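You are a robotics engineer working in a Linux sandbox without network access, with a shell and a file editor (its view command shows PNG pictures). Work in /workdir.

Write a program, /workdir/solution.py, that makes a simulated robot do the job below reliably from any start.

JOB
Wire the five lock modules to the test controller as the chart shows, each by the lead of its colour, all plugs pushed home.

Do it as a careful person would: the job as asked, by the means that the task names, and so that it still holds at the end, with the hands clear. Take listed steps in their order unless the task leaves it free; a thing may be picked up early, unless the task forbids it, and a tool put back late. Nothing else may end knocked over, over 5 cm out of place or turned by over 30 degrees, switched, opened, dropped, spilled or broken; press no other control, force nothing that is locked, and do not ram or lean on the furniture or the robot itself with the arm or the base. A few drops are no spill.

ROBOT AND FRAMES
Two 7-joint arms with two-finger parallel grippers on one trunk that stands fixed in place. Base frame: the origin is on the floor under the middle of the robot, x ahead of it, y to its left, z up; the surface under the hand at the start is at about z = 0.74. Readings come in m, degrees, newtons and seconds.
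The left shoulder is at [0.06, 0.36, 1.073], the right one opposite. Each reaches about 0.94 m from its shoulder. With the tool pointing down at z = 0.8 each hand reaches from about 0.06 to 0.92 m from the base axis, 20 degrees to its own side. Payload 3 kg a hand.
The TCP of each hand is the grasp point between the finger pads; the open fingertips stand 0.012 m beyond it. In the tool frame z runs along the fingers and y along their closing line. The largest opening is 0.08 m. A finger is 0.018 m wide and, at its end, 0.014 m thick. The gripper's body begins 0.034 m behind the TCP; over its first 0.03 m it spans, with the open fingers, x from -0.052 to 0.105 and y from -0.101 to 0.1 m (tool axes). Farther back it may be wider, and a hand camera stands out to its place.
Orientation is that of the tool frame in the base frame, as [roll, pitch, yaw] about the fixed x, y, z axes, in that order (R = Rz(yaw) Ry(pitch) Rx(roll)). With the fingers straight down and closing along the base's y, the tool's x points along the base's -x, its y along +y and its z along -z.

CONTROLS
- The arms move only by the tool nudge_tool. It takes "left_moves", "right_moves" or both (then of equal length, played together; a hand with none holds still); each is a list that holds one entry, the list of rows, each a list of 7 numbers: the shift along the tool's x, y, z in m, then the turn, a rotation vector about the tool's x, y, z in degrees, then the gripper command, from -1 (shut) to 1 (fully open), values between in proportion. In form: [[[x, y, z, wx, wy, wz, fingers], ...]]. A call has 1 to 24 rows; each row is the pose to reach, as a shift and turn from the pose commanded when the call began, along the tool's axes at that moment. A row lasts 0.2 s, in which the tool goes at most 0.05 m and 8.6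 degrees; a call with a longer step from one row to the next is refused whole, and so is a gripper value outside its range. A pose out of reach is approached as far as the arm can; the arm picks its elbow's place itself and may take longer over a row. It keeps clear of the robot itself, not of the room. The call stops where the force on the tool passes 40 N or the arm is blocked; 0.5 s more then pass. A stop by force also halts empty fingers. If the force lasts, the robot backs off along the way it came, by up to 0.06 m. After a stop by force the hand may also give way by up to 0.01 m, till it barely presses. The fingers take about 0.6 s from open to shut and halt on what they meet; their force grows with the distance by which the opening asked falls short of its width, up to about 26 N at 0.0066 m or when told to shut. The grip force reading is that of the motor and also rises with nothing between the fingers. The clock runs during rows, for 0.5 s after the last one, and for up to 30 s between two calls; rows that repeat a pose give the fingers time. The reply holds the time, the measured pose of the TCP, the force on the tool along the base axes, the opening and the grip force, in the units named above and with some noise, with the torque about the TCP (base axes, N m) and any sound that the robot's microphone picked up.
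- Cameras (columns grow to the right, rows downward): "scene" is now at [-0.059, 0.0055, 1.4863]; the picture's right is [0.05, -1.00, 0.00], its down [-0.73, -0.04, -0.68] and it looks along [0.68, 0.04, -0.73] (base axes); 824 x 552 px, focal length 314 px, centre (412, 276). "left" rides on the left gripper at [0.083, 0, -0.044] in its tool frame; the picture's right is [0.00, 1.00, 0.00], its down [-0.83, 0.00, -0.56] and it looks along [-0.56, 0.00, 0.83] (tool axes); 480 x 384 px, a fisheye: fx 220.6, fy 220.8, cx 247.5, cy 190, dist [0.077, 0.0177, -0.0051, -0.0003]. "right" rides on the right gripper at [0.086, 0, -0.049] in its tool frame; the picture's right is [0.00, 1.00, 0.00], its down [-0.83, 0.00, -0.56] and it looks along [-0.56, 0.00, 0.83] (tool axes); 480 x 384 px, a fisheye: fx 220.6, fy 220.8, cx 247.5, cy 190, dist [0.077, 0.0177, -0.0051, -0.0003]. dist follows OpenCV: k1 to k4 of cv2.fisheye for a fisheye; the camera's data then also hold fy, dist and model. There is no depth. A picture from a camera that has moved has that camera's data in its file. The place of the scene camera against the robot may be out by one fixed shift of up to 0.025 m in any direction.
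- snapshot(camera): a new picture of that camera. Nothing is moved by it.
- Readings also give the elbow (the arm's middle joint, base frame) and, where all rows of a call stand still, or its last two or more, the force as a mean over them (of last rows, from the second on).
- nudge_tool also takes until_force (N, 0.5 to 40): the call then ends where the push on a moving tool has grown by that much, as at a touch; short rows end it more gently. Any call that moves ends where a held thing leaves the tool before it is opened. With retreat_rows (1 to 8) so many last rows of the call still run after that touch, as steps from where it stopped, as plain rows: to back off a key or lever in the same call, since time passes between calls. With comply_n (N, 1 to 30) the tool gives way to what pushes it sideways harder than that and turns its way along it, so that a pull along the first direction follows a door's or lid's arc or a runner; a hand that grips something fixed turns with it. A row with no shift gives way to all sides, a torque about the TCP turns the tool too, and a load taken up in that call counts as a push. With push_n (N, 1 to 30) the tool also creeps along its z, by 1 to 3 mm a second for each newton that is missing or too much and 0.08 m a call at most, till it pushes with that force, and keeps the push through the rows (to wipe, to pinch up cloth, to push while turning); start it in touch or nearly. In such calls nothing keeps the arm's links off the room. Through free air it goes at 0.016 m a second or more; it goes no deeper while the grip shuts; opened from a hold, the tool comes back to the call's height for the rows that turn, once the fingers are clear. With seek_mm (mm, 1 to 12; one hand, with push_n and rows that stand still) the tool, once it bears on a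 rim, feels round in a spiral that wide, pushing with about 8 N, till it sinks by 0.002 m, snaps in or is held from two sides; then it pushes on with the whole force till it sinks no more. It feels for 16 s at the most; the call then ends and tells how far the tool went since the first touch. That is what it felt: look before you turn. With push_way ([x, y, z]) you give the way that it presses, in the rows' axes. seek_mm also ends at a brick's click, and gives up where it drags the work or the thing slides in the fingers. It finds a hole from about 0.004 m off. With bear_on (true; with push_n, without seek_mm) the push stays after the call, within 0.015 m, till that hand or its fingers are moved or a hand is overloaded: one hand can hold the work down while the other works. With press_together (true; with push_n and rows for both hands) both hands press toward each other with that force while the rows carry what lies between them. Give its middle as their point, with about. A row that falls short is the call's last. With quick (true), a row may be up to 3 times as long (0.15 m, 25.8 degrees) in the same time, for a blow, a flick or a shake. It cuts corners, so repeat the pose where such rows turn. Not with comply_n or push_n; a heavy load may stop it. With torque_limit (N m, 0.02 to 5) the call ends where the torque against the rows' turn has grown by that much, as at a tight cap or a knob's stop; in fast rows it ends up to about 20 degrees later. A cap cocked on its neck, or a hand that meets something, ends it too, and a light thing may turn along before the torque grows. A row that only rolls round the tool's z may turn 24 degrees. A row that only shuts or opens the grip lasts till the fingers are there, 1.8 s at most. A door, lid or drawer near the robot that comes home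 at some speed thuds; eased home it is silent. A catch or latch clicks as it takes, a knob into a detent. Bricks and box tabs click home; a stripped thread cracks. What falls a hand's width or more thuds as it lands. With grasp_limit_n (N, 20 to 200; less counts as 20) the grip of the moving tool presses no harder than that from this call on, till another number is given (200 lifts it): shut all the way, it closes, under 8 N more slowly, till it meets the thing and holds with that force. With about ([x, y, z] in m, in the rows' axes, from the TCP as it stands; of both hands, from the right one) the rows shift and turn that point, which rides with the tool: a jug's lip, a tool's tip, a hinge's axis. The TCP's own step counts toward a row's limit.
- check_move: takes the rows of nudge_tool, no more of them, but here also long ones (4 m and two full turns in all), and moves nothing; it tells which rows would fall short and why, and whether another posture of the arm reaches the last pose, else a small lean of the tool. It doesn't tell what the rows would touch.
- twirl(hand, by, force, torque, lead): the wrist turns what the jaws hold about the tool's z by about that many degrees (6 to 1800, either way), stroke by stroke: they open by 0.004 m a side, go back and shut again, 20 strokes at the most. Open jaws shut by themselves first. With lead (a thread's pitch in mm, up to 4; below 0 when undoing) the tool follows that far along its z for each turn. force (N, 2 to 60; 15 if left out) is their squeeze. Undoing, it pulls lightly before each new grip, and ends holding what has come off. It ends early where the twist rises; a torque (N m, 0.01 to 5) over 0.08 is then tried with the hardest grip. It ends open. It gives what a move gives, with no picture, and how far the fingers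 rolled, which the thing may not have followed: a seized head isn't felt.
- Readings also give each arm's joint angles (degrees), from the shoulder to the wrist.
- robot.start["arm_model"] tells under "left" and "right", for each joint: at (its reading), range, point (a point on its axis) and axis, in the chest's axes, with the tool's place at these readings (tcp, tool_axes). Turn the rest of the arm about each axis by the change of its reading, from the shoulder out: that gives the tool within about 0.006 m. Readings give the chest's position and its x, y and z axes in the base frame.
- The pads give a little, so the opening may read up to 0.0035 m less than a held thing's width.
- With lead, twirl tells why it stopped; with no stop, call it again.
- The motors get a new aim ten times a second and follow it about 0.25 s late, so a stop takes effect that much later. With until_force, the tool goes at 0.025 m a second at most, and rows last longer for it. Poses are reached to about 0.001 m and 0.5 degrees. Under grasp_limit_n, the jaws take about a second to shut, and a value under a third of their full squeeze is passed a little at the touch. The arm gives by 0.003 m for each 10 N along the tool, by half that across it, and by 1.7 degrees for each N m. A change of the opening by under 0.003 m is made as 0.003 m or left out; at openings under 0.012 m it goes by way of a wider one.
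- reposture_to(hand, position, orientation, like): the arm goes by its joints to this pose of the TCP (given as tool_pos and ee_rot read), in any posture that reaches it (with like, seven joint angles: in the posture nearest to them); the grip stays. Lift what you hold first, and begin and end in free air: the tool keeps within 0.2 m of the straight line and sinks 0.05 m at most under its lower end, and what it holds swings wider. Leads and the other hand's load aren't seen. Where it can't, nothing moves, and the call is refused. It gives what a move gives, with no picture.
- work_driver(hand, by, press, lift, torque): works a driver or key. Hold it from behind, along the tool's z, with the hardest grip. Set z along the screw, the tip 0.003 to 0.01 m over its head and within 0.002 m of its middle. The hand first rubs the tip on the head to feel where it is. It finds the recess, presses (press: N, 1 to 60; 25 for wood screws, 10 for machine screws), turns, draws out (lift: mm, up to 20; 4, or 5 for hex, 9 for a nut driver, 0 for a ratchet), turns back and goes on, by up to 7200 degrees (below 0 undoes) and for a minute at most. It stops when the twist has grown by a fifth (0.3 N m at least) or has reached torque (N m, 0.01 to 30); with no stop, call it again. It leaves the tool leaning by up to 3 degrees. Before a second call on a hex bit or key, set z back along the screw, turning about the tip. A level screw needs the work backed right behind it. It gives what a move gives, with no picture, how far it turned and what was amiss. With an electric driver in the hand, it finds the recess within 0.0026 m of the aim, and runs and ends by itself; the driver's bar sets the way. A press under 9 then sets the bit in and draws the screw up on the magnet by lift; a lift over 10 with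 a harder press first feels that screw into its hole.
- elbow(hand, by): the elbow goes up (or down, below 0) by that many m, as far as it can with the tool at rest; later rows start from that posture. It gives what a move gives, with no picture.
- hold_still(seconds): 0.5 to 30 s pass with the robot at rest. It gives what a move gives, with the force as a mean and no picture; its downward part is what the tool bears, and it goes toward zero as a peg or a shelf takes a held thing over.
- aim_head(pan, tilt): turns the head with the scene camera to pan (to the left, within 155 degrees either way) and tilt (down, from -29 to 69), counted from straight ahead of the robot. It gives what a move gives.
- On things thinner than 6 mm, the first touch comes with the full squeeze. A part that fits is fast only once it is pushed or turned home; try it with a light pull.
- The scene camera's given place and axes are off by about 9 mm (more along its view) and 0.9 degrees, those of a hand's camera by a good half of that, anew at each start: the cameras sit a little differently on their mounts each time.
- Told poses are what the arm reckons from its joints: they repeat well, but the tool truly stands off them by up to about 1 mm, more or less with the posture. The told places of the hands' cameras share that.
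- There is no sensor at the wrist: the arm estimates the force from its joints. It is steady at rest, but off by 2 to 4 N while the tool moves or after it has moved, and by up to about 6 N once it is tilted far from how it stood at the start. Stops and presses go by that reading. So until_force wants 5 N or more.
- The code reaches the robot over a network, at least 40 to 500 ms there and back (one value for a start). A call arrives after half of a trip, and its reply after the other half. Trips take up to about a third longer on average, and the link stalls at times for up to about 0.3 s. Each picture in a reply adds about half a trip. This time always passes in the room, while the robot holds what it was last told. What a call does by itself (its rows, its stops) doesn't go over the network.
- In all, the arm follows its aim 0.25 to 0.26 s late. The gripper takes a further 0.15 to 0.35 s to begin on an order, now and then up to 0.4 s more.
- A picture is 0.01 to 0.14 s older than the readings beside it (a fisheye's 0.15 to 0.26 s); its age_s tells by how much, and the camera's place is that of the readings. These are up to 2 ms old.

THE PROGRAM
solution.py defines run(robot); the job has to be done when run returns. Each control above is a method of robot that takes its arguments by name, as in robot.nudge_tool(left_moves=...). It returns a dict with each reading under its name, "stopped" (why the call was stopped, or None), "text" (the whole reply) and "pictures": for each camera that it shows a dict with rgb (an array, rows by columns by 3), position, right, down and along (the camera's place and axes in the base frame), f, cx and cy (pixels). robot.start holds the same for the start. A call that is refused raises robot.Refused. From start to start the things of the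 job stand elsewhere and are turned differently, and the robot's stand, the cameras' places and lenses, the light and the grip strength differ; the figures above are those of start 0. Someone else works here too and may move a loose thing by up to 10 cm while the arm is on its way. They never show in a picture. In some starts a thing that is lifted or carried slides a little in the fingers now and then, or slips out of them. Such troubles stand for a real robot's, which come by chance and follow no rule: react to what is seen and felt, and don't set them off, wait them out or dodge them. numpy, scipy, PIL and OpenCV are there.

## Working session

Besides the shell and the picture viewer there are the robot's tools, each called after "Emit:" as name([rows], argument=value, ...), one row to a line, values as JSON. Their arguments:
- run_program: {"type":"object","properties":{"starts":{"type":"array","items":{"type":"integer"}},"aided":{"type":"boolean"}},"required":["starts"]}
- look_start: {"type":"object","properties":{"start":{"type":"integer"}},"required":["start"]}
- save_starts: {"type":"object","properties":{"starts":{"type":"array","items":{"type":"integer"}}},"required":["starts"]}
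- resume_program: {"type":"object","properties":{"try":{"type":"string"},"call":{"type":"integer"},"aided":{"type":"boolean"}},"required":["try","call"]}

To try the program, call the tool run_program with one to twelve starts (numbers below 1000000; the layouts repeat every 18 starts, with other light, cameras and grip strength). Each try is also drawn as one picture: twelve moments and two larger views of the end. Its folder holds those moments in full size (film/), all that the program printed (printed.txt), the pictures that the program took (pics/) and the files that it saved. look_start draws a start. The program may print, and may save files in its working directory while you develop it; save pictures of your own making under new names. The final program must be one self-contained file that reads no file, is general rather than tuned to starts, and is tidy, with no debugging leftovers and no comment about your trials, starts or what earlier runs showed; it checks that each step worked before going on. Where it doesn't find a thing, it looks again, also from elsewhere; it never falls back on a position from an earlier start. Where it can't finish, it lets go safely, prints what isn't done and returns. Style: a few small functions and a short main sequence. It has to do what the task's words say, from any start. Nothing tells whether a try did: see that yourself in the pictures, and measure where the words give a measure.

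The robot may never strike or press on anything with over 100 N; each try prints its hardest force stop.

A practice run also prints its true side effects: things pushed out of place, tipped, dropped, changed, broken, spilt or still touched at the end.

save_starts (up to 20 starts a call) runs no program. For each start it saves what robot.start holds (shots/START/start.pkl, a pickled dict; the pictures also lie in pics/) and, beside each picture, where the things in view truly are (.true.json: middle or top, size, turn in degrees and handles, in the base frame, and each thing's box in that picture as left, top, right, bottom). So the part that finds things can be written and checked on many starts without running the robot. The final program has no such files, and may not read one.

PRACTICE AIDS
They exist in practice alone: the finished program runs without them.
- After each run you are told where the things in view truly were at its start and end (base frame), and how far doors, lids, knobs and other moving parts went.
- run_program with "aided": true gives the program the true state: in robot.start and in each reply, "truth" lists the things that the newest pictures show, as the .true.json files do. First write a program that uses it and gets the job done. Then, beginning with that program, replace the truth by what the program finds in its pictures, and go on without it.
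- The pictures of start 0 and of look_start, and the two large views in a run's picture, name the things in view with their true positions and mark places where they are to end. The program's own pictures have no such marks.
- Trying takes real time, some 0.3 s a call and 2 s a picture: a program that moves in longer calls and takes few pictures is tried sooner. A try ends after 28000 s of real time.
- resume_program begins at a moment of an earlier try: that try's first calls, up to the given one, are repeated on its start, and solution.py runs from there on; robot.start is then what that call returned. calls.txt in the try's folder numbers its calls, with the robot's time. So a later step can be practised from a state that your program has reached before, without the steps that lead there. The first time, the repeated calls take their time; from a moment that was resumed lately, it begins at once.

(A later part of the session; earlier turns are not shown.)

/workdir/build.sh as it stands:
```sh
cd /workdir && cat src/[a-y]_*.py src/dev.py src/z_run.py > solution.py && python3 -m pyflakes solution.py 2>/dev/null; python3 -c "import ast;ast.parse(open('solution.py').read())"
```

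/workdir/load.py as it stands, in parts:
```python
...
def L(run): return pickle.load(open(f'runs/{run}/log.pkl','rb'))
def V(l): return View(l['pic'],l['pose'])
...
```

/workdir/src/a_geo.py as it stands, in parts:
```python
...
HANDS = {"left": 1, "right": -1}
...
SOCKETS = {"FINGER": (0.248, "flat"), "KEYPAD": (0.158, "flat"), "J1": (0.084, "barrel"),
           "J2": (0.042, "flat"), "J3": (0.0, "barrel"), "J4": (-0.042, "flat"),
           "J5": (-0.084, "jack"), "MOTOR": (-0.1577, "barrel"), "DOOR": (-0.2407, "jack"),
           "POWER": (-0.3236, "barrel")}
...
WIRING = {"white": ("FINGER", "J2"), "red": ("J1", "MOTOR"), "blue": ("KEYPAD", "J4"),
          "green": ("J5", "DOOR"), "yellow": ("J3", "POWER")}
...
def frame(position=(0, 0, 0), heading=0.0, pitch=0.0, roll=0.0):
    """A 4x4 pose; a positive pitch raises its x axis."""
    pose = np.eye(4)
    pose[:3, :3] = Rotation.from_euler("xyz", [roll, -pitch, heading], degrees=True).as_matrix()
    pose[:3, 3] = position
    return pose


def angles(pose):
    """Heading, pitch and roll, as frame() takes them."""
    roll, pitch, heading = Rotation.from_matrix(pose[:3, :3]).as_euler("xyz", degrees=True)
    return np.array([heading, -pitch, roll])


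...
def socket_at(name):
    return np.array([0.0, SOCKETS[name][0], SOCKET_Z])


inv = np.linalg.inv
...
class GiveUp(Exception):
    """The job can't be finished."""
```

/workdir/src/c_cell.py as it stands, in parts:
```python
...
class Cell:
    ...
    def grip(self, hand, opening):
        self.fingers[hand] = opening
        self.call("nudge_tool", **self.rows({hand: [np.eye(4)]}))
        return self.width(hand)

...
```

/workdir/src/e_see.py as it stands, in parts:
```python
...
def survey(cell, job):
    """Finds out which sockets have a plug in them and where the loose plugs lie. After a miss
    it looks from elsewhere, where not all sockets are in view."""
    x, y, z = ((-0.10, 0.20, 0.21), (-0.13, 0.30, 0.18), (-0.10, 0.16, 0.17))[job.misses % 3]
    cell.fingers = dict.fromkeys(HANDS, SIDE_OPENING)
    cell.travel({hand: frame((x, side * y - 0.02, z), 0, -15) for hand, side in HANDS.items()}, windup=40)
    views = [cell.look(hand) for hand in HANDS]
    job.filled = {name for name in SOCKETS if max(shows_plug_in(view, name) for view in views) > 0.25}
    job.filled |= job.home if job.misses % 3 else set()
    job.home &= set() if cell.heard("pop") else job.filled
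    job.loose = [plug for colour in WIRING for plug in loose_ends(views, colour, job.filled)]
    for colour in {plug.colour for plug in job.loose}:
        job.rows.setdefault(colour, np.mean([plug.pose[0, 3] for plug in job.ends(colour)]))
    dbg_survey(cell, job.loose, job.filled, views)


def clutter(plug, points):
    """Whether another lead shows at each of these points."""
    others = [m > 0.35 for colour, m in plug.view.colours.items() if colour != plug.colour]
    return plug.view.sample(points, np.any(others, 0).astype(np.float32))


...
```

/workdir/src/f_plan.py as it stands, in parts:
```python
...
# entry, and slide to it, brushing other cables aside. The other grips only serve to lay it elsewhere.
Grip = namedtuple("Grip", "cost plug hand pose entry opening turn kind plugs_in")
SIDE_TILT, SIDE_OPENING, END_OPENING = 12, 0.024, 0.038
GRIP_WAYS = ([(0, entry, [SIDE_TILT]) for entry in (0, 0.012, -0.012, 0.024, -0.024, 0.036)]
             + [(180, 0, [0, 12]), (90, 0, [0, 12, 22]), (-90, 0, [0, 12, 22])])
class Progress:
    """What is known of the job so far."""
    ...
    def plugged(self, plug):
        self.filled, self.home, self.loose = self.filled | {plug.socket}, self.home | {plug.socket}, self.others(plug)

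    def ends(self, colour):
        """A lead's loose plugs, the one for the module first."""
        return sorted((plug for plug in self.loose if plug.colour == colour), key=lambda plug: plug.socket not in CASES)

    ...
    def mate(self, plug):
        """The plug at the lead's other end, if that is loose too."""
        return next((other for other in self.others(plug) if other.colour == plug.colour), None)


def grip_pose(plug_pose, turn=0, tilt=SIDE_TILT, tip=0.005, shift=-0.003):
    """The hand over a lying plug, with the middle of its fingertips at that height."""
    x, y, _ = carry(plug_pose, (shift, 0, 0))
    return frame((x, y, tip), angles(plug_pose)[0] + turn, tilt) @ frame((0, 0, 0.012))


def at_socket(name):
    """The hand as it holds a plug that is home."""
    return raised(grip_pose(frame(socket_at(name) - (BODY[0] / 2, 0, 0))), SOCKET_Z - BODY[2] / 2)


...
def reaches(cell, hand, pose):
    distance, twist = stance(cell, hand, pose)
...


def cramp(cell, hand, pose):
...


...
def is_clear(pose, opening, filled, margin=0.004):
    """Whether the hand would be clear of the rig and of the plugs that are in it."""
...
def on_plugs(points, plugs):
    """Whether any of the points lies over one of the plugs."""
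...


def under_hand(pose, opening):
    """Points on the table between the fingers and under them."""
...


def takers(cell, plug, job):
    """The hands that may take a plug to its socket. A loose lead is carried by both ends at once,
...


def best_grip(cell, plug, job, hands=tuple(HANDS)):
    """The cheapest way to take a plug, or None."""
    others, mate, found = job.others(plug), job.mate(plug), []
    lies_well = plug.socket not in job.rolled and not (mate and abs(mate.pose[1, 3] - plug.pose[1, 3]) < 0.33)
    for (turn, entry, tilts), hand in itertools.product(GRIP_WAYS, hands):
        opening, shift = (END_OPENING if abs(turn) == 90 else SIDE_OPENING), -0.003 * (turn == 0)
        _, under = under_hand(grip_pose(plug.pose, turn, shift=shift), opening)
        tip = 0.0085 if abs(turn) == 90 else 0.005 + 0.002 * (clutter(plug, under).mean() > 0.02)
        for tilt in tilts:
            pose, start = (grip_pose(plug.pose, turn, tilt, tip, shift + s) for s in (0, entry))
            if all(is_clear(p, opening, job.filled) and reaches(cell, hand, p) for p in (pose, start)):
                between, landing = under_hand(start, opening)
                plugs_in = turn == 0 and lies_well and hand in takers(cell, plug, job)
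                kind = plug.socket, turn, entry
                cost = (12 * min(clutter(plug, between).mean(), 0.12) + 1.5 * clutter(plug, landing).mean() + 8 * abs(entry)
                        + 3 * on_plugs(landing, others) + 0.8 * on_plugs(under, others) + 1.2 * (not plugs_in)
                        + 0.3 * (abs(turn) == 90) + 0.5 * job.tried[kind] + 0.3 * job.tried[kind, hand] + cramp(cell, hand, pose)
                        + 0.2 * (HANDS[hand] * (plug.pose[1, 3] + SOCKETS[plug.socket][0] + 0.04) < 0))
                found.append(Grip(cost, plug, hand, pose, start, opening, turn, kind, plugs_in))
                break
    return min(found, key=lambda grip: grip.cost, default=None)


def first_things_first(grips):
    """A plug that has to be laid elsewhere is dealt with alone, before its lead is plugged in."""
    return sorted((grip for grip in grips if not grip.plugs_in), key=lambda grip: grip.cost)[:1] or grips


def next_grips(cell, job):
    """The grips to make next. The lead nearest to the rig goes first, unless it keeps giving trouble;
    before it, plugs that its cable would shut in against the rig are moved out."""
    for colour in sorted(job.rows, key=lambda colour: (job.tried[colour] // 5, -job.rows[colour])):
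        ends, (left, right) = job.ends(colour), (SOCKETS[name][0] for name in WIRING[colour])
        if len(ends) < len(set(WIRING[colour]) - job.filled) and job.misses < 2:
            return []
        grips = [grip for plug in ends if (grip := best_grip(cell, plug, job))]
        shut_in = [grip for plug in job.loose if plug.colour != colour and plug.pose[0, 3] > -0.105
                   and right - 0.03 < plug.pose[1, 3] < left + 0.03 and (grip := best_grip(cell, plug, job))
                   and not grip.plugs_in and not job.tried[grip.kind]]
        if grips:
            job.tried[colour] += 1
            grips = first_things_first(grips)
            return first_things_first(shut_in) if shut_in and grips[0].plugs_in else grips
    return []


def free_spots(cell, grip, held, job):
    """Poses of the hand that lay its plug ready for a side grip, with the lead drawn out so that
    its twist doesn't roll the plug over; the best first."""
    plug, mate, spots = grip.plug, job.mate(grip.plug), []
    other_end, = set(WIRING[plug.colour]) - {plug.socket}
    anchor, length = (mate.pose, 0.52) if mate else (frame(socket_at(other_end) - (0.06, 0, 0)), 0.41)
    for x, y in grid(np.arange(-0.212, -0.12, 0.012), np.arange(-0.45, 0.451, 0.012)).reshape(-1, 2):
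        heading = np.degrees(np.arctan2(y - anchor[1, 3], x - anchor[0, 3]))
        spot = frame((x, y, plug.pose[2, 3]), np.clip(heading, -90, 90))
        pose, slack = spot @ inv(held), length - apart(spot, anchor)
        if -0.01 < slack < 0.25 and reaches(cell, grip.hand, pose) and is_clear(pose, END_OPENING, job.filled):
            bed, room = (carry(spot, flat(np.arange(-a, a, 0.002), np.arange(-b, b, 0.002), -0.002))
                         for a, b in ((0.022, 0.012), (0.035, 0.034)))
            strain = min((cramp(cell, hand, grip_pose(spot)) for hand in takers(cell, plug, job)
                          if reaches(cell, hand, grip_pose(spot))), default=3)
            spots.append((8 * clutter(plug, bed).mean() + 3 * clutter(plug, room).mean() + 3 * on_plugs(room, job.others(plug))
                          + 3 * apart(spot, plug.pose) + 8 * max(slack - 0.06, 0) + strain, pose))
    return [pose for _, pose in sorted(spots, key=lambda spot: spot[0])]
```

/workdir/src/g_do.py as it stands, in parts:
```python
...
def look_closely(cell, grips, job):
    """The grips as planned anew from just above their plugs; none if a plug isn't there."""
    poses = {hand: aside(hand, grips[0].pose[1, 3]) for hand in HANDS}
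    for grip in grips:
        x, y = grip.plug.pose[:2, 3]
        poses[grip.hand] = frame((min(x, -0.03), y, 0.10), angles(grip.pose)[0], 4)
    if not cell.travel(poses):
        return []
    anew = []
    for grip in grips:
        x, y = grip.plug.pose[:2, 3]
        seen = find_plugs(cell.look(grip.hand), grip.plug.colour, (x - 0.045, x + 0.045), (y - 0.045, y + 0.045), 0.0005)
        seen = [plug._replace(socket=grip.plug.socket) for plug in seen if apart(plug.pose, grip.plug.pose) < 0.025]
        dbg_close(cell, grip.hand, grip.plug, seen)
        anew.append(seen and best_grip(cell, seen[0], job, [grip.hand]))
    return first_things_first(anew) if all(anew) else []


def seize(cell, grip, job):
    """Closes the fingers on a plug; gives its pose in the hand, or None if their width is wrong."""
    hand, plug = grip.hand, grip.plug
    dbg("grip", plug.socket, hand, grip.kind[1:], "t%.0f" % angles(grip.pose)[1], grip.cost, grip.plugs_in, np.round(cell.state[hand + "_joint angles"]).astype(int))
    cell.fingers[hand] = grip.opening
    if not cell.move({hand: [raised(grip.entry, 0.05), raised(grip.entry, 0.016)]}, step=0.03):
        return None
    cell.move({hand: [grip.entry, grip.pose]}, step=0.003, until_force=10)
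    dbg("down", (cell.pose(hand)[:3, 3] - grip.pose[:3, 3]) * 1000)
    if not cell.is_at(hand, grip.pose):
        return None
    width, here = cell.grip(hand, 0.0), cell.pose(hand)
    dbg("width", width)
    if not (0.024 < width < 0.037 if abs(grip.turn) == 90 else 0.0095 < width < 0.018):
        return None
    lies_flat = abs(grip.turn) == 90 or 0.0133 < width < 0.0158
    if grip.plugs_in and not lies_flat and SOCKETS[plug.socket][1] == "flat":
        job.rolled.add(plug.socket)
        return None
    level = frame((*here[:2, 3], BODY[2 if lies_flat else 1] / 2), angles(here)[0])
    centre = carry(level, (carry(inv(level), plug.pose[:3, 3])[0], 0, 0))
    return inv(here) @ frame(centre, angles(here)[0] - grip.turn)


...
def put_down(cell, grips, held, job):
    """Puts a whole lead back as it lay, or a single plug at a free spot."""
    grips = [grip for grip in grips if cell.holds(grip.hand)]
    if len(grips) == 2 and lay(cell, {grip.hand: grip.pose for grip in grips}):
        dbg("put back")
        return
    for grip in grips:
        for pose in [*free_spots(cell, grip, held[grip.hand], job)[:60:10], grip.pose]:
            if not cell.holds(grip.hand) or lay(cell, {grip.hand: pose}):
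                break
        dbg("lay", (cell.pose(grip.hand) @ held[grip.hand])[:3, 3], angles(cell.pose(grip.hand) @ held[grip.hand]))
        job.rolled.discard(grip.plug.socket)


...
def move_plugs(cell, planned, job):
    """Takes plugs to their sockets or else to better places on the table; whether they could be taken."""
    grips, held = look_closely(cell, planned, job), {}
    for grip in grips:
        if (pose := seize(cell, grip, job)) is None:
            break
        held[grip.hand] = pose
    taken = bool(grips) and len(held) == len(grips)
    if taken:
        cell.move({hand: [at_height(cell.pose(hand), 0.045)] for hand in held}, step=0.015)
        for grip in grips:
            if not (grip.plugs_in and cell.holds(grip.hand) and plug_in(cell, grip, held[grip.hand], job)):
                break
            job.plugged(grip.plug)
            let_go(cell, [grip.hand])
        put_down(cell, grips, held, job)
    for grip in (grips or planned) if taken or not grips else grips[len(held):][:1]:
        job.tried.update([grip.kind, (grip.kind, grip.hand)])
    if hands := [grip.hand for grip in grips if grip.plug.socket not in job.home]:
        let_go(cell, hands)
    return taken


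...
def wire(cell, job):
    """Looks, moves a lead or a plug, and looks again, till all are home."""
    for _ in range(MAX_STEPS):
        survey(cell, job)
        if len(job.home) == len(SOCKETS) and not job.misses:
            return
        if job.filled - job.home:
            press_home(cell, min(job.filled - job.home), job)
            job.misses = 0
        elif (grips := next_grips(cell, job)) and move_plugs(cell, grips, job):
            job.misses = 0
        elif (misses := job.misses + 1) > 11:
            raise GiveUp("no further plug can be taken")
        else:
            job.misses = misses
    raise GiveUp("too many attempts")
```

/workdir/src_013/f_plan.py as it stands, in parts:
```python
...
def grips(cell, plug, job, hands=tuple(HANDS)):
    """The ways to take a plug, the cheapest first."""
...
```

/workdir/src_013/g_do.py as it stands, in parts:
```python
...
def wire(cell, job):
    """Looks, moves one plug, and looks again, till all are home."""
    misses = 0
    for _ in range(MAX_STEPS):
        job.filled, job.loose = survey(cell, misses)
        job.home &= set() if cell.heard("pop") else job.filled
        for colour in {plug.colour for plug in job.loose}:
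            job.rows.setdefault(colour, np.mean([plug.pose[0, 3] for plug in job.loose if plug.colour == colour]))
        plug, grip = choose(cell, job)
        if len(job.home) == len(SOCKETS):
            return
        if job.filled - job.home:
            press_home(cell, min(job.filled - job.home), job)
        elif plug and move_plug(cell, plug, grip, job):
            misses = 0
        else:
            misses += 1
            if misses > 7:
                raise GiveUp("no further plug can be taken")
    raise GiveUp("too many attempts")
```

```bash
cd /workdir && python3 - <<'E'
import glob
from collections import Counter
for f in sorted(glob.glob('runs/013_*/log.txt')):
    print(f[5:16],sorted(Counter(round(float(l.split()[-1])*1000,1) for l in open(f) if '] width' in l).items()))
E
python3 - <<'E'
s=open('/workdir/src/f_plan.py').read()
s=s.replace('"cost plug hand pose entry opening turn kind plugs_in"','"cost plug hand pose entry opening turn kinds plugs_in"')
s=s.replace('''if other.colour == plug.colour), None)

''','''if other.colour == plug.colour), None)

    def anchor(self, plug):
        """Where the plug's cable comes from, and how far from there the plug can lie."""
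        other_end, = set(WIRING[plug.colour]) - {plug.socket}
        mate = self.mate(plug)
        return (mate.pose, 0.52) if mate else (frame(socket_at(other_end) - (0.06, 0, 0)), 0.41)

''')
old=s[s.index('def best_grip('):s.index('def first_things_first(')]
new='''def best_grip(cell, plug, job, hands=tuple(HANDS)):
    """The cheapest way to take a plug, or None."""
    others, found = job.others(plug), []
    span = plug.pose[1, 3] - job.anchor(plug)[0][1, 3]
    lies_well = plug.socket not in job.rolled and (abs(span) > 0.33 or not job.mate(plug))
    turn_to_lay = np.copysign(90, span) - angles(plug.pose)[0]
    for (turn, entry, tilts), hand in itertools.product(GRIP_WAYS, hands):
        opening, shift = (END_OPENING if abs(turn) == 90 else SIDE_OPENING), -0.003 * (turn == 0)
        _, under = under_hand(grip_pose(plug.pose, turn, shift=shift), opening)
        tip = 0.0085 if abs(turn) == 90 else 0.005 + 0.002 * (clutter(plug, under).mean() > 0.02)
        for tilt in tilts:
            pose, start = (grip_pose(plug.pose, turn, tilt, tip, shift + s) for s in (0, entry))
            if all(is_clear(p, opening, job.filled) and reaches(cell, hand, p) for p in (pose, start)) \\
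                    and abs(angles(pose)[0] + turn_to_lay) < 150:
                between, landing = under_hand(start, opening)
                plugs_in = turn == 0 and lies_well and hand in takers(cell, plug, job)
                kinds = [(plug.socket, hand), (plug.socket, turn), (plug.socket, turn, entry)]
                cost = (12 * min(clutter(plug, between).mean(), 0.12) + 1.5 * clutter(plug, landing).mean() + 8 * abs(entry)
                        + 3 * on_plugs(landing, others) + 0.8 * on_plugs(under, others) + 1.2 * (not plugs_in)
                        + 0.3 * (abs(turn) == 90) + 0.4 * sum(job.tried[kind] for kind in kinds) + cramp(cell, hand, pose)
                        + 0.2 * (HANDS[hand] * (plug.pose[1, 3] + SOCKETS[plug.socket][0] + 0.04) < 0))
                found.append(Grip(cost, plug, hand, pose, start, opening, turn, kinds, plugs_in))
                break
    return min(found, key=lambda grip: grip.cost, default=None)


'''
s=s.replace(old,new)
s=s.replace("and not grip.plugs_in and not job.tried[grip.kind]]","and not grip.plugs_in and not job.tried[grip.kinds[0]]]")
s=s.replace('''    plug, mate, spots = grip.plug, job.mate(grip.plug), []
    other_end, = set(WIRING[plug.colour]) - {plug.socket}
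    anchor, length = (mate.pose, 0.52) if mate else (frame(socket_at(other_end) - (0.06, 0, 0)), 0.41)
''','''    plug, spots = grip.plug, []
    (anchor, length), hands = job.anchor(plug), takers(cell, plug, job)
''')
s=s.replace('''for hand in takers(cell, plug, job)
                          if reaches(cell, hand, grip_pose(spot))), default=3)''','''for hand in hands if reaches(cell, hand, grip_pose(spot))), default=3)''')
s=s.replace('''    def ends(self, colour):''','''    def laid(self, plug):
        """In its new place a plug gets a fresh chance."""
        self.rolled.discard(plug.socket)
        self.tried = Counter({kind: count for kind, count in self.tried.items() if kind[:2] != (plug.socket, 0)})

    def ends(self, colour):''')
open('/workdir/src/f_plan.py','w').write(s)

s=open('/workdir/src/g_do.py').read()
s=s.replace("grip.kind[1:]","grip.kinds[2][1:]")
s=s.replace("        job.rolled.discard(grip.plug.socket)\n","        job.laid(grip.plug)\n")
s=s.replace('''        anew.append(seen and best_grip(cell, seen[0], job, [grip.hand]))
    return first_things_first(anew) if all(anew) else []
''','''        if not (seen and (new := best_grip(cell, seen[0], job, [grip.hand]))):
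            return []
        anew.append(new._replace(plugs_in=new.plugs_in and grip.plugs_in))
    return first_things_first(anew)
''')
s=s.replace('''    for grip in (grips or planned) if taken or not grips else grips[len(held):][:1]:
        job.tried.update([grip.kind, (grip.kind, grip.hand)])
''','')
s=s.replace('''    taken = bool(grips) and len(held) == len(grips)
''','''    for grip in grips[len(held):][:1] or grips or planned:
        job.tried.update(grip.kinds)
    taken = bool(grips) and len(held) == len(grips)
''')
s=s.replace("if len(job.home) == len(SOCKETS) and not job.misses:","if len(job.home) == len(SOCKETS):")
s=s.replace('''        elif (misses := job.misses + 1) > 11:
            raise GiveUp("no further plug can be taken")
        else:
            job.misses = misses
''','''        elif job.misses < 11:
            job.misses += 1
        else:
            raise GiveUp("no further plug can be taken")
''')
open('/workdir/src/g_do.py','w').write(s)

s=open('/workdir/src/e_see.py').read()
s=s.replace('''    """Finds out which sockets have a plug in them and where the loose plugs lie. After a miss
    it looks from elsewhere, where not all sockets are in view."""''','''    """Finds out which sockets have a plug in them and where the loose plugs lie; after a miss it
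    looks from elsewhere. A plug that snapped in counts as home till one pops out, or till the last look."""''')
s=s.replace('''    job.filled |= job.home if job.misses % 3 else set()
    job.home &= set() if cell.heard("pop") else job.filled
''','''    if cell.heard("pop"):
        job.home = set()
    elif len(job.home) == len(SOCKETS):
        job.home &= job.filled
    job.filled |= job.home
''')
open('/workdir/src/e_see.py','w').write(s)
E
cat > t13.py <<'E'
# dry run of the planner on the first survey of runs
exec(open('load.py').read())
for run in sys.argv[1:]:
    g=L(run); k=[i for i,l in enumerate(g) if l['tag']=='survey'][0]
    class C:
        bench={l['hand']:l['bench'] for l in g[k:k+2]}; fingers={}
        def travel(p,windup=0): pass
        def heard(s): return False
        def look(h): v=V(g[k+(h=='right')]); v.k=0; return v
    def dbg_survey(*a): pass
    job=Progress(); t0=time.time(); survey(C,job)
    print(run,'%.1fs'%(time.time()-t0),{p.socket:(round(p.pose[0,3]*1000),round(p.pose[1,3]*1000)) for p in job.loose})
    out=[]; t1=t2=0
    while job.loose and len(out)<18:
        t0=time.time(); G=next_grips(C,job); t1=max(t1,time.time()-t0)
        if not G: out.append('NONE'); break
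        out.append('+'.join('%s(%s%s%s %.1f)'%(gr.plug.socket,gr.hand[0],'' if gr.kinds[2][1:]==(0,0) else '%d,%d'%(gr.turn,gr.kinds[2][2]*1000),'' if gr.plugs_in else ' R t%.0f'%angles(gr.pose)[1],gr.cost) for gr in G))
        for gr in G:
            p=gr.plug; job.tried.update(gr.kinds)
            if gr.plugs_in and reaches(C,gr.hand,at_socket(p.socket)): job.plugged(p)
            else:
                held=inv(gr.pose)@p.pose; t0=time.time(); s=free_spots(C,gr,held,job)[0]@held; t2=max(t2,time.time()-t0)
                out[-1]+='->%d,%d,%d'%(s[0,3]*1000,s[1,3]*1000,angles(s)[0]); job.loose=job.others(p)+[p._replace(pose=s)]; job.laid(p)
    print('  ',*out,'%.1f %.1f'%(t1,t2))
E
sh build.sh; python3 t13.py $(cd runs; ls -d 013*) 009_start0 009_start5
```

```text
013_start1/ [(10.9, 3), (11.2, 1), (14.7, 6), (15.0, 3), (26.9, 4), (35.8, 1), (36.2, 2)]
013_start14 [(10.8, 2), (11.1, 2), (14.7, 1), (15.0, 9), (15.6, 2), (17.1, 3), (17.4, 1), (27.0, 2), (36.0, 2)]
013_start16 [(0.0, 2), (1.9, 1), (14.7, 4), (15.0, 10), (26.9, 3)]
013_start2/ [(0.0, 1), (10.9, 1), (14.7, 9), (26.6, 1), (26.9, 3)]
013_start3/ [(10.8, 5), (14.6, 2), (14.8, 7), (16.9, 1), (26.8, 3), (27.0, 1), (35.7, 2), (35.9, 2)]
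013_start4/ [(14.5, 3), (14.7, 7), (15.0, 1), (15.2, 1), (16.5, 1), (26.8, 4)]
013_start6/ [(10.8, 2), (10.9, 7), (14.5, 1), (14.7, 5), (14.9, 3), (26.7, 3), (35.8, 2), (36.0, 1), (36.2, 1), (37.4, 1)]
013_start7/ [(10.9, 1), (14.4, 1), (14.8, 7), (16.4, 1), (26.5, 3)]
013_start9/ [(5.3, 1), (10.9, 3), (11.0, 2), (14.6, 5), (14.7, 5), (15.8, 1), (16.6, 1), (26.7, 2), (26.9, 1), (35.8, 1)]
013_start1 1.5s {'FINGER': (-142, 135), 'J2': (-138, -387), 'J1': (-219, 141), 'MOTOR': (-189, -379), 'KEYPAD': (-60, 162), 'J4': (-57, -360), 'J5': (-154, 233), 'DOOR': (-166, -288), 'J3': (-84, 264), 'POWER': (-106, -256)}
   J4(r90,0 R t12 1.5)->-212,-293,-89 KEYPAD(l-90,0 R t-0 1.8)->-199,198,88 KEYPAD(l 0.6)+J4(r 0.8) POWER(r180,0 R t12 1.4)->-212,-245,-89 J3(l-90,0 R t-0 1.5)->-199,222,88 POWER(r 0.8)+J3(l 0.6) FINGER(l 0.2)+J2(r 0.0) DOOR(r 0.3)+J5(l 0.1) MOTOR(r 0.2)+J1(l 0.3) 0.1 0.3
013_start14 1.5s {'FINGER': (-130, 125), 'J2': (-97, -391), 'J1': (-142, 102), 'MOTOR': (-192, -402), 'KEYPAD': (-75, 168), 'J4': (-60, -354), 'J5': (-217, 291), 'DOOR': (-163, -223), 'J3': (-120, 284), 'POWER': (-138, -234)}
   KEYPAD(l-90,0 R t-0 1.5)->-175,162,89 J4(r90,0 R t-0 1.6)->-139,-341,-85 KEYPAD(l 0.7)+J4(r 0.4) J2(r180,0 R t12 1.2)->-127,-389,-89 FINGER(l0,12 1.4)+J2(r 0.4) POWER(r0,24 1.1)+J3(l 0.0) J1(l180,0 R t-0 1.7)->-163,78,86 MOTOR(r 0.2)+J1(l 0.6) DOOR(r0,-12 0.4)+J5(l 0.3) 0.1 0.3
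013_start16 1.4s {'FINGER': (-40, 113), 'J2': (-16, -412), 'J1': (-208, 167), 'MOTOR': (-177, -352), 'KEYPAD': (-117, 192), 'J4': (-88, -330), 'J5': (-154, 354), 'DOOR': (-156, -165), 'J3': (-70, 303), 'POWER': (-54, -217)}
   FINGER(l-90,0 R t12 1.5)->-139,66,89 J2(r90,0 R t12 1.5)->-127,-414,-88 FINGER(l 0.7)+J2(r 0.4) J3(l-90,0 R t-0 1.5)->-127,294,89 POWER(r90,0 R t12 1.5)->-127,-233,-89 J4(r90,0 R t-0 1.6)->-127,-329,-89 POWER(r 0.4)+J3(l 0.6) KEYPAD(l 0.1)+J4(r 0.4) DOOR(r 0.1)+J5(l 0.0) MOTOR(r 0.0)+J1(l 0.1) 0.1 0.3
013_start2 1.4s {'FINGER': (-147, 119), 'J2': (-120, -403), 'J1': (-261, 275), 'MOTOR': (-226, -237), 'KEYPAD': (-49, 231), 'J4': (-57, -291), 'J5': (-211, 365), 'DOOR': (-166, -154), 'J3': (-150, 296), 'POWER': (-93, -220)}
   J4(r90,0 R t12 1.5)->-163,-281,-89 KEYPAD(l-90,0 R t12 1.6)->-151,186,88 KEYPAD(l 0.7)+J4(r 0.4) POWER(r90,0 R t-0 1.5)->-163,-233,-89 POWER(r 0.4)+J3(l 0.1) FINGER(l 0.4)+J2(r 0.0) DOOR(r 0.0)+J5(l 0.0) MOTOR(r 0.0)+J1(l 0.3) 0.1 0.3
013_start3 1.5s {'FINGER': (-120, 140), 'J2': (-148, -381), 'J1': (-130, 246), 'MOTOR': (-219, -262), 'KEYPAD': (-46, 180), 'J4': (-76, -340), 'J5': (-160, 153), 'DOOR': (-192, -367), 'J3': (-87, 206), 'POWER': (-157, -301)}
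   KEYPAD(l-90,0 R t12 1.5)->-199,102,89 J4(r90,0 R t-0 1.6)->-199,-426,-89 KEYPAD(l 0.5)+J4(r 0.6) J3(l-90,0 R t-0 3.0)->-175,210,89 POWER(r 0.1)+J3(l 0.5) FINGER(l 0.4)+J2(r 0.0) MOTOR(r 0.3)+J1(l 0.0) DOOR(r 0.1)+J5(l 0.0) 0.1 0.3
013_start4 1.5s {'FINGER': (-145, 162), 'J2': (-127, -361), 'J1': (-208, 156), 'MOTOR': (-184, -366), 'KEYPAD': (-40, 185), 'J4': (-42, -339), 'J5': (-172, 378), 'DOOR': (-180, -145), 'J3': (-73, 227), 'POWER': (-91, -295)}
   J4(r90,0 R t12 1.5)->-151,-305,-89 KEYPAD(l-90,0 R t12 1.5)->-127,222,87 KEYPAD(l 0.4)+J4(r0,-12 0.7) POWER(r90,0 R t-0 1.5)->-139,-233,-89 J3(l-90,0 R t-0 1.5)->-127,246,88 POWER(r 0.6)+J3(l 0.4) FINGER(l 0.1)+J2(r 0.0) DOOR(r 0.4)+J5(l 0.2) MOTOR(r 0.2)+J1(l 0.3) 0.1 0.3
013_start6 1.5s {'FINGER': (-123, 129), 'J2': (-159, -391), 'J1': (-231, 285), 'MOTOR': (-219, -235), 'KEYPAD': (-67, 147), 'J4': (-88, -372), 'J5': (-183, 348), 'DOOR': (-165, -174), 'J3': (-117, 218), 'POWER': (-117, -304)}
   J4(r90,0 R t-0 1.6)->-200,-353,-89 KEYPAD(l-90,0 R t-0 2.1)->-187,162,88 KEYPAD(l 0.7)+J4(r 0.4) POWER(r 0.0)+J3(l 0.1) FINGER(l 0.2)+J2(r 0.0) DOOR(r 0.1)+J5(l 0.0) MOTOR(r 0.0)+J1(l 0.1) 0.1 0.3
013_start7 1.5s {'FINGER': (-133, 155), 'J2': (-93, -366), 'J1': (-211, 245), 'MOTOR': (-210, -276), 'KEYPAD': (-42, 228), 'J4': (-45, -295), 'J5': (-154, 363), 'DOOR': (-178, -159), 'J3': (-97, 302), 'POWER': (-87, -219)}
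   J4(r90,0 R t12 1.5)->-139,-281,-89 KEYPAD(l-90,0 R t12 1.6)->-139,246,89 KEYPAD(l 0.6)+J4(r 0.4) J3(l-90,0 R t-0 1.5)->-127,294,89 POWER(r90,0 R t-0 2.9)->-139,-233,-89 POWER(r 0.4)+J3(l 0.4) J2(r90,0 R t-0 1.5)->-127,-365,-89 FINGER(l 0.1)+J2(r 0.4) DOOR(r 0.3)+J5(l 0.0) MOTOR(r 0.0)+J1(l 0.0) 0.1 0.3
013_start9 1.5s {'FINGER': (-132, 93), 'J2': (-75, -418), 'J1': (-205, 87), 'MOTOR': (-129, -421), 'KEYPAD': (-48, 197), 'J4': (-57, -321), 'J5': (-130, 311), 'DOOR': (-144, -208), 'J3': (-165, 225), 'POWER': (-115, -268)}
   J4(r90,0 R t12 1.5)->-175,-305,-89 KEYPAD(l-90,0 R t12 1.5)->-187,174,89 KEYPAD(l 0.6)+J4(r 0.6) J2(r180,0 R t-0 1.2)->-175,-426,-89 FINGER(l180,0 R t-0 1.6)->-127,90,84 FINGER(l 1.0)+J2(r 0.5) DOOR(r0,36 0.8)+J5(l 0.0) J3(l180,0 R t-0 1.2)->-175,222,89 POWER(r 0.1)+J3(l 0.5) J1(l180,0 R t-0 1.2)->-212,102,89 MOTOR(r 0.0)+J1(l0,-12 0.8) 0.1 0.3
009_start0 1.5s {'FINGER': (-133, 152), 'J2': (-168, -369), 'J1': (-244, 210), 'MOTOR': (-241, -310), 'KEYPAD': (-58, 153), 'J4': (-105, -364), 'J5': (-160, 248), 'DOOR': (-175, -273), 'J3': (-97, 339), 'POWER': (-103, -183)}
   J4(r90,0 R t-0 1.6)->-127,-317,-89 KEYPAD(l-90,0 R t12 1.6)->-199,198,89 KEYPAD(l 0.4)+J4(r 0.4) POWER(r90,0 R t-0 1.7)->-199,-137,-89 POWER(r 0.5)+J3(l 0.0) FINGER(l 0.2)+J2(r 0.0) DOOR(r 0.1)+J5(l 0.0) MOTOR(r 0.4)+J1(l 0.2) 0.1 0.3
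009_start5 1.6s {'FINGER': (-120, 114), 'J2': (-75, -406), 'J1': (-216, 144), 'MOTOR': (-207, -370), 'KEYPAD': (-37, 201), 'J4': (-40, -321), 'J5': (-187, 240), 'DOOR': (-229, -273), 'J3': (-76, 225), 'POWER': (-177, -285)}
   J4(r90,0 R t12 1.5)->-127,-317,-89 KEYPAD(l-90,0 R t12 1.5)->-127,210,89 KEYPAD(l 0.4)+J4(r 0.4) J2(r180,0 R t-0 1.2)->-127,-401,-89 J3(l-90,0 R t-0 1.5)->-127,222,84 FINGER(l 0.2)+J2(r 0.4) POWER(r 0.1)+J3(l 0.4) DOOR(r0,-24 0.2)+J5(l 0.0) MOTOR(r 0.0)+J1(l 0.4) 0.1 0.4
```

```bash
cd /workdir && sed -i 's/0.0133 < width < 0.0158/0.0136 < width < 0.0154/' src/g_do.py && cat > brief.py <<'E'
import sys,re
def brief(run,t0=0,t1=1e9):
    line=''
    for l in open(f'runs/{run}/log.txt').read().split('\n'):
        if not l.startswith('['): continue
        t=float(l[1:l.index(']')]); b=l[l.index(']')+1:].strip()
        if not t0<=t<=t1 or b.startswith(('opts','cal ','scene','hand rig','pushed light')) or 'it sank' in b: continue
        if b.startswith('survey'):
            if line: print(line)
            line='%3.0f %s%s%s'%(t,b.split()[1],' MISS' if 'MISSING' in b else '',''.join(' '+x.split(':')[0]+'!BAD' for x in b.split() if 'BAD' in x)); continue
        w=b.split()
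        if w[0]=='down':
            d=eval(b[5:]); b='' if max(map(abs,d))<2 else 'down'+str([round(x) for x in d]).replace(' ','')
        elif w[0]=='close':
            m=re.search(r'\((\S+) (\S+) (\S+) h(\S+) p(\S+)\)',b)
            b=w[2]+' NOTSEEN' if 'NOT' in b else ('' if not m or (abs(float(m[1]))<4.5 and abs(float(m[2]))<3.5 and abs(float(m[5]))<8 and not 10<abs(float(m[4]))<170) else w[2]+m[0])
        elif w[0]=='grip':
            j=eval(w[8]); b=w[1]+':'+w[2][0]+('' if w[3]+w[4]=='(0,0)' else w[3]+w[4]+w[5])+('' if float(w[6])<(1.0 if w[7]=='True' else 2.2) else ' c%.1f'%float(w[6]))+(' '+w[8] if max(abs(j[2]),abs(j[4]))>70 else '')
        elif w[0]=='width': b='w%.0f'%(float(w[1])*1000)
        elif w[0]=='held':
            m=re.search(r'\((\S+) (\S+) (\S+) h(\S+) p(\S+)\)',b)
            b=('' if not m or (max(abs(float(m[i])) for i in (1,2,3))<3.5 and abs(float(m[5]))<6) else 'held'+m[0])+(' nosock' if 'None' in b else '')
        elif w[0]=='fit': b='' if len(w)<5 or abs(float(w[4]))<2 else b
        elif w[0]=='pushed': b='feel' if w[1]=='feel' else 'OK' if 'snap' in b else 'FAIL '+' '.join(w[2:])
        elif w[0]=='lay':
            a=eval(w[1]); c=eval(w[2]); b='lay %d,%d,%d h%d'%(a[0]*1000,a[1]*1000,a[2]*1000,c[0])
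        elif w[0]=='SHORT': b=re.sub(r"[' ]|\.\d*",'',b)
        elif w[0]=='unwind': b='unw-'+w[1][0]+(w[2] if t0 else '')
        elif w[0]=='call' and 'by as much as' in b: b='touch'
        elif w[0]=='call': b='!'+re.sub(r'\(\w+ hand\)','',' '.join(w[1:]).replace('nudge_tool stopped in ','').replace('the commanded pose is now the measured one',''))[:60]
        if b: line+=' '+b[:110]
    print(line)
a=sys.argv[1:]
if len(a)>1 and '_' not in a[1]: brief(a[0],*map(float,a[1:]))
else:
    for r in a: print(r); brief(r)
E
sh build.sh
```

```text
(no output)
```

Emit:
run_program(starts=[1,4,7,11,14,16], aided=true)

```text
start 1: the program ran to its end; ended at 434 s after 264 calls; force stops 0; side effects: none; picture: runs/014_start1/film.png
truly, at the start (base frame, m): white lead middle [0.455, -0.038, 0.742]; white plug middle [0.451, 0.223, 0.746], turned 1.0 degrees; white plug middle [0.456, -0.298, 0.746], turned -179.0 degrees; red lead middle [0.391, -0.03, 0.742]; red plug middle [0.374, 0.23, 0.746], turned 3.0 degrees; red plug middle [0.405, -0.291, 0.746], turned -176.0 degrees; blue lead middle [0.538, -0.011, 0.742]; blue plug middle [0.534, 0.25, 0.746], turned 0.0 degrees; blue plug middle [0.538, -0.271, 0.746], turned -180.0 degrees; green lead middle [0.434, 0.061, 0.742]; green plug middle [0.439, 0.324, 0.746], turned -4.0 degrees; green plug middle [0.428, -0.202, 0.746], turned 179.0 degrees; yellow lead middle [0.501, 0.093, 0.742]; yellow plug middle [0.51, 0.353, 0.746], turned -2.0 degrees; yellow plug middle [0.488, -0.168, 0.746], turned 178.0 degrees; wiring chart middle [0.824, 0.002, 0.923], turned -93.0 degrees
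truly, at the end (base frame, m): white lead middle [0.477, 0.183, 0.754]; white plug middle [0.58, 0.336, 0.776], turned -90.0 degrees; white plug middle [0.58, 0.13, 0.776], turned -89.0 degrees; red lead middle [0.454, 0.048, 0.755]; red plug middle [0.581, 0.172, 0.776], turned -90.0 degrees; red plug middle [0.581, -0.07, 0.776], turned -90.0 degrees; blue lead middle [0.481, 0.111, 0.758]; blue plug middle [0.58, 0.246, 0.776], turned -90.0 degrees; blue plug middle [0.58, 0.046, 0.776], turned -90.0 degrees; green lead middle [0.484, -0.01, 0.756]; green plug middle [0.583, 0.004, 0.776], turned -90.0 degrees; green plug middle [0.583, -0.153, 0.776], turned -91.0 degrees; yellow lead middle [0.485, -0.059, 0.757]; yellow plug middle [0.581, 0.088, 0.776], turned -90.0 degrees; yellow plug middle [0.581, -0.236, 0.776], turned -90.0 degrees; wiring chart middle [0.824, 0.002, 0.923], turned -93.0 degrees
[433.2] DONE 10 []

start 4: the program ran to its end; ended at 467 s after 252 calls; force stops 0; side effects: none; picture: runs/014_start4/film.png
truly, at the start (base frame, m): white lead middle [0.459, -0.063, 0.742]; white plug middle [0.448, 0.197, 0.746], turned 2.0 degrees; white plug middle [0.466, -0.323, 0.746], turned -178.0 degrees; red lead middle [0.398, -0.068, 0.742]; red plug middle [0.385, 0.193, 0.746], turned 3.0 degrees; red plug middle [0.409, -0.328, 0.746], turned -177.0 degrees; blue lead middle [0.555, -0.039, 0.742]; blue plug middle [0.555, 0.221, 0.746], turned 0.0 degrees; blue plug middle [0.553, -0.3, 0.746], turned 180.0 degrees; green lead middle [0.42, 0.154, 0.742]; green plug middle [0.422, 0.417, 0.746], turned -1.0 degrees; green plug middle [0.414, -0.109, 0.746], turned 179.0 degrees; yellow lead middle [0.514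, 0.004, 0.742]; yellow plug middle [0.521, 0.264, 0.746], turned -2.0 degrees; yellow plug middle [0.503, -0.257, 0.746], turned 178.0 degrees; wiring chart middle [0.795, -0.048, 0.923], turned -88.0 degrees
truly, at the end (base frame, m): white lead middle [0.466, 0.143, 0.754]; white plug middle [0.58, 0.286, 0.776], turned -90.0 degrees; white plug middle [0.58, 0.08, 0.776], turned -90.0 degrees; red lead middle [0.456, 0.012, 0.755]; red plug middle [0.581, 0.122, 0.776], turned -90.0 degrees; red plug middle [0.581, -0.12, 0.776], turned -90.0 degrees; blue lead middle [0.46, 0.085, 0.757]; blue plug middle [0.58, 0.196, 0.776], turned -90.0 degrees; blue plug middle [0.58, -0.004, 0.776], turned -90.0 degrees; green lead middle [0.47, -0.073, 0.758]; green plug middle [0.583, -0.046, 0.776], turned -90.0 degrees; green plug middle [0.583, -0.203, 0.776], turned -90.0 degrees; yellow lead middle [0.474, -0.113, 0.753]; yellow plug middle [0.581, 0.038, 0.776], turned -90.0 degrees; yellow plug middle [0.581, -0.286, 0.776], turned -90.0 degrees; wiring chart middle [0.795, -0.048, 0.923], turned -88.0 degrees
[464.8] DONE 10 []

start 7: the program ran to its end; ended at 373 s after 243 calls; force stops 0; side effects: none; picture: runs/014_start7/film.png
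truly, at the start (base frame, m): white lead middle [0.579, -0.119, 0.742]; white plug middle [0.56, 0.14, 0.746], turned 4.0 degrees; white plug middle [0.601, -0.379, 0.746], turned -174.0 degrees; red lead middle [0.483, -0.028, 0.742]; red plug middle [0.48, 0.233, 0.746], turned 0.0 degrees; red plug middle [0.482, -0.289, 0.746], turned -180.0 degrees; blue lead middle [0.652, -0.045, 0.742]; blue plug middle [0.651, 0.215, 0.746], turned 0.0 degrees; blue plug middle [0.649, -0.306, 0.746], turned 180.0 degrees; green lead middle [0.528, 0.09, 0.742]; green plug middle [0.539, 0.353, 0.746], turned -3.0 degrees; green plug middle [0.514, -0.172, 0.746], turned 177.0 degrees; yellow lead middle [0.603, 0.03, 0.742]; yellow plug middle [0.597, 0.29, 0.746], turned 1.0 degrees; yellow plug middle [0.607, -0.231, 0.746], turned -177.0 degrees; wiring chart middle [0.921, 0.068, 0.923], turned -86.0 degrees
truly, at the end (base frame, m): white lead middle [0.566, 0.094, 0.754]; white plug middle [0.68, 0.236, 0.776], turned -90.0 degrees; white plug middle [0.68, 0.03, 0.776], turned -89.0 degrees; red lead middle [0.556, -0.034, 0.757]; red plug middle [0.681, 0.072, 0.776], turned -90.0 degrees; red plug middle [0.681, -0.17, 0.776], turned -90.0 degrees; blue lead middle [0.559, 0.036, 0.757]; blue plug middle [0.68, 0.146, 0.776], turned -90.0 degrees; blue plug middle [0.68, -0.054, 0.776], turned -90.0 degrees; green lead middle [0.55, -0.154, 0.754]; green plug middle [0.683, -0.096, 0.776], turned -90.0 degrees; green plug middle [0.683, -0.253, 0.776], turned -90.0 degrees; yellow lead middle [0.57, -0.168, 0.754]; yellow plug middle [0.681, -0.012, 0.776], turned -90.0 degrees; yellow plug middle [0.681, -0.336, 0.776], turned -90.0 degrees; wiring chart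 middle [0.921, 0.068, 0.923], turned -86.0 degrees
[372.5] DONE 10 []

start 11: the program ran to its end; ended at 497 s after 265 calls; force stops 0; side effects: none; picture: runs/014_start11/film.png
truly, at the start (base frame, m): white lead middle [0.633, -0.066, 0.743]; white plug middle [0.654, 0.193, 0.75], turned -12.0 degrees; white plug middle [0.632, -0.326, 0.746], turned -179.0 degrees; red lead middle [0.513, 0.089, 0.742]; red plug middle [0.51, 0.35, 0.746], turned 0.0 degrees; red plug middle [0.512, -0.171, 0.746], turned -180.0 degrees; blue lead middle [0.684, 0.046, 0.742]; blue plug middle [0.684, 0.306, 0.746], turned 0.0 degrees; blue plug middle [0.68, -0.215, 0.746], turned 180.0 degrees; green lead middle [0.604, 0.161, 0.742]; green plug middle [0.655, 0.412, 0.746], turned -4.0 degrees; green plug middle [0.575, -0.096, 0.746], turned 178.0 degrees; yellow lead middle [0.622, 0.074, 0.743]; yellow plug middle [0.618, 0.325, 0.746], turned 15.0 degrees; yellow plug middle [0.59, -0.182, 0.746], turned 174.0 degrees; wiring chart middle [0.986, 0.084, 0.923], turned -85.0 degrees
truly, at the end (base frame, m): white lead middle [0.642, 0.168, 0.757]; white plug middle [0.73, 0.335, 0.776], turned -88.0 degrees; white plug middle [0.73, 0.13, 0.776], turned -89.0 degrees; red lead middle [0.604, 0.048, 0.755]; red plug middle [0.731, 0.172, 0.776], turned -90.0 degrees; red plug middle [0.731, -0.07, 0.776], turned -90.0 degrees; blue lead middle [0.629, 0.093, 0.753]; blue plug middle [0.73, 0.245, 0.776], turned -89.0 degrees; blue plug middle [0.73, 0.046, 0.775], turned -90.0 degrees; green lead middle [0.628, -0.02, 0.757]; green plug middle [0.733, 0.004, 0.776], turned -90.0 degrees; green plug middle [0.733, -0.153, 0.776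], turned -90.0 degrees; yellow lead middle [0.625, -0.056, 0.757]; yellow plug middle [0.731, 0.088, 0.776], turned -90.0 degrees; yellow plug middle [0.731, -0.236, 0.776], turned -91.0 degrees; wiring chart middle [0.986, 0.084, 0.923], turned -85.0 degrees
[495.4] DONE 10 []

start 14: the program ran to its end; ended at 532 s after 344 calls; force stops 1, the hardest at 55 N; side effects: none; picture: runs/014_start14/film.png
truly, at the start (base frame, m): white lead middle [0.484, -0.146, 0.743]; white plug middle [0.464, 0.112, 0.746], turned 5.0 degrees; white plug middle [0.496, -0.403, 0.746], turned -180.0 degrees; red lead middle [0.435, -0.159, 0.745]; red plug middle [0.451, 0.09, 0.746], turned 16.0 degrees; red plug middle [0.4, -0.414, 0.746], turned 180.0 degrees; blue lead middle [0.528, -0.105, 0.742]; blue plug middle [0.52, 0.156, 0.746], turned 2.0 degrees; blue plug middle [0.533, -0.365, 0.746], turned -178.0 degrees; green lead middle [0.403, 0.022, 0.742]; green plug middle [0.375, 0.282, 0.746], turned 6.0 degrees; green plug middle [0.429, -0.237, 0.746], turned -179.0 degrees; yellow lead middle [0.477, 0.012, 0.744]; yellow plug middle [0.474, 0.273, 0.746], turned 0.0 degrees; yellow plug middle [0.456, -0.246, 0.746], turned 168.0 degrees; wiring chart middle [0.855, 0.021, 0.923], turned -98.0 degrees
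truly, at the end (base frame, m): white lead middle [0.53, 0.064, 0.766]; white plug middle [0.58, 0.235, 0.776], turned -88.0 degrees; white plug middle [0.58, 0.03, 0.775], turned -90.0 degrees; red lead middle [0.464, -0.042, 0.754]; red plug middle [0.581, 0.072, 0.776], turned -90.0 degrees; red plug middle [0.581, -0.17, 0.776], turned -90.0 degrees; blue lead middle [0.481, -0.01, 0.765]; blue plug middle [0.536, 0.11, 0.749], turned 112.0 degrees; blue plug middle [0.58, -0.054, 0.776], turned -89.0 degrees; green lead middle [0.45, -0.151, 0.754]; green plug middle [0.583, -0.096, 0.776], turned -90.0 degrees; green plug middle [0.583, -0.253, 0.776], turned -90.0 degrees; yellow lead middle [0.47, -0.167, 0.756]; yellow plug middle [0.581, -0.012, 0.776], turned -90.0 degrees; yellow plug middle [0.581, -0.336, 0.776], turned -90.0 degrees; wiring chart middle [0.855, 0.021, 0.923], turned -98.0 degrees
Stopped: no further plug can be taken
[531.6] DONE 9 ['KEYPAD']

start 16: the program ran to its end; ended at 399 s after 243 calls; force stops 0; side effects: none; picture: runs/014_start16/film.png
truly, at the start (base frame, m): white lead middle [0.669, -0.116, 0.743]; white plug middle [0.655, 0.145, 0.746], turned 3.0 degrees; white plug middle [0.68, -0.376, 0.746], turned -177.0 degrees; red lead middle [0.502, -0.056, 0.742]; red plug middle [0.483, 0.204, 0.746], turned 4.0 degrees; red plug middle [0.517, -0.316, 0.746], turned -176.0 degrees; blue lead middle [0.593, -0.031, 0.742]; blue plug middle [0.577, 0.229, 0.746], turned 3.0 degrees; blue plug middle [0.605, -0.291, 0.746], turned -177.0 degrees; green lead middle [0.539, 0.135, 0.742]; green plug middle [0.538, 0.398, 0.746], turned 0.0 degrees; green plug middle [0.537, -0.128, 0.746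], turned -180.0 degrees; yellow lead middle [0.621, 0.081, 0.742]; yellow plug middle [0.623, 0.341, 0.746], turned -2.0 degrees; yellow plug middle [0.641, -0.179, 0.746], turned -168.0 degrees; wiring chart middle [0.89, 0.053, 0.923], turned -88.0 degrees
truly, at the end (base frame, m): white lead middle [0.558, 0.153, 0.754]; white plug middle [0.68, 0.286, 0.776], turned -90.0 degrees; white plug middle [0.68, 0.08, 0.776], turned -90.0 degrees; red lead middle [0.554, -0.002, 0.757]; red plug middle [0.681, 0.122, 0.776], turned -90.0 degrees; red plug middle [0.681, -0.12, 0.776], turned -90.0 degrees; blue lead middle [0.612, 0.032, 0.755]; blue plug middle [0.68, 0.196, 0.776], turned -90.0 degrees; blue plug middle [0.68, -0.004, 0.776], turned -90.0 degrees; green lead middle [0.551, -0.103, 0.754]; green plug middle [0.683, -0.046, 0.776], turned -90.0 degrees; green plug middle [0.683, -0.203, 0.776], turned -90.0 degrees; yellow lead middle [0.608, -0.098, 0.754]; yellow plug middle [0.681, 0.038, 0.776], turned -90.0 degrees; yellow plug middle [0.681, -0.286, 0.776], turned -90.0 degrees; wiring chart middle [0.89, 0.053, 0.923], turned -88.0 degrees
[397.9] DONE 10 []
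```

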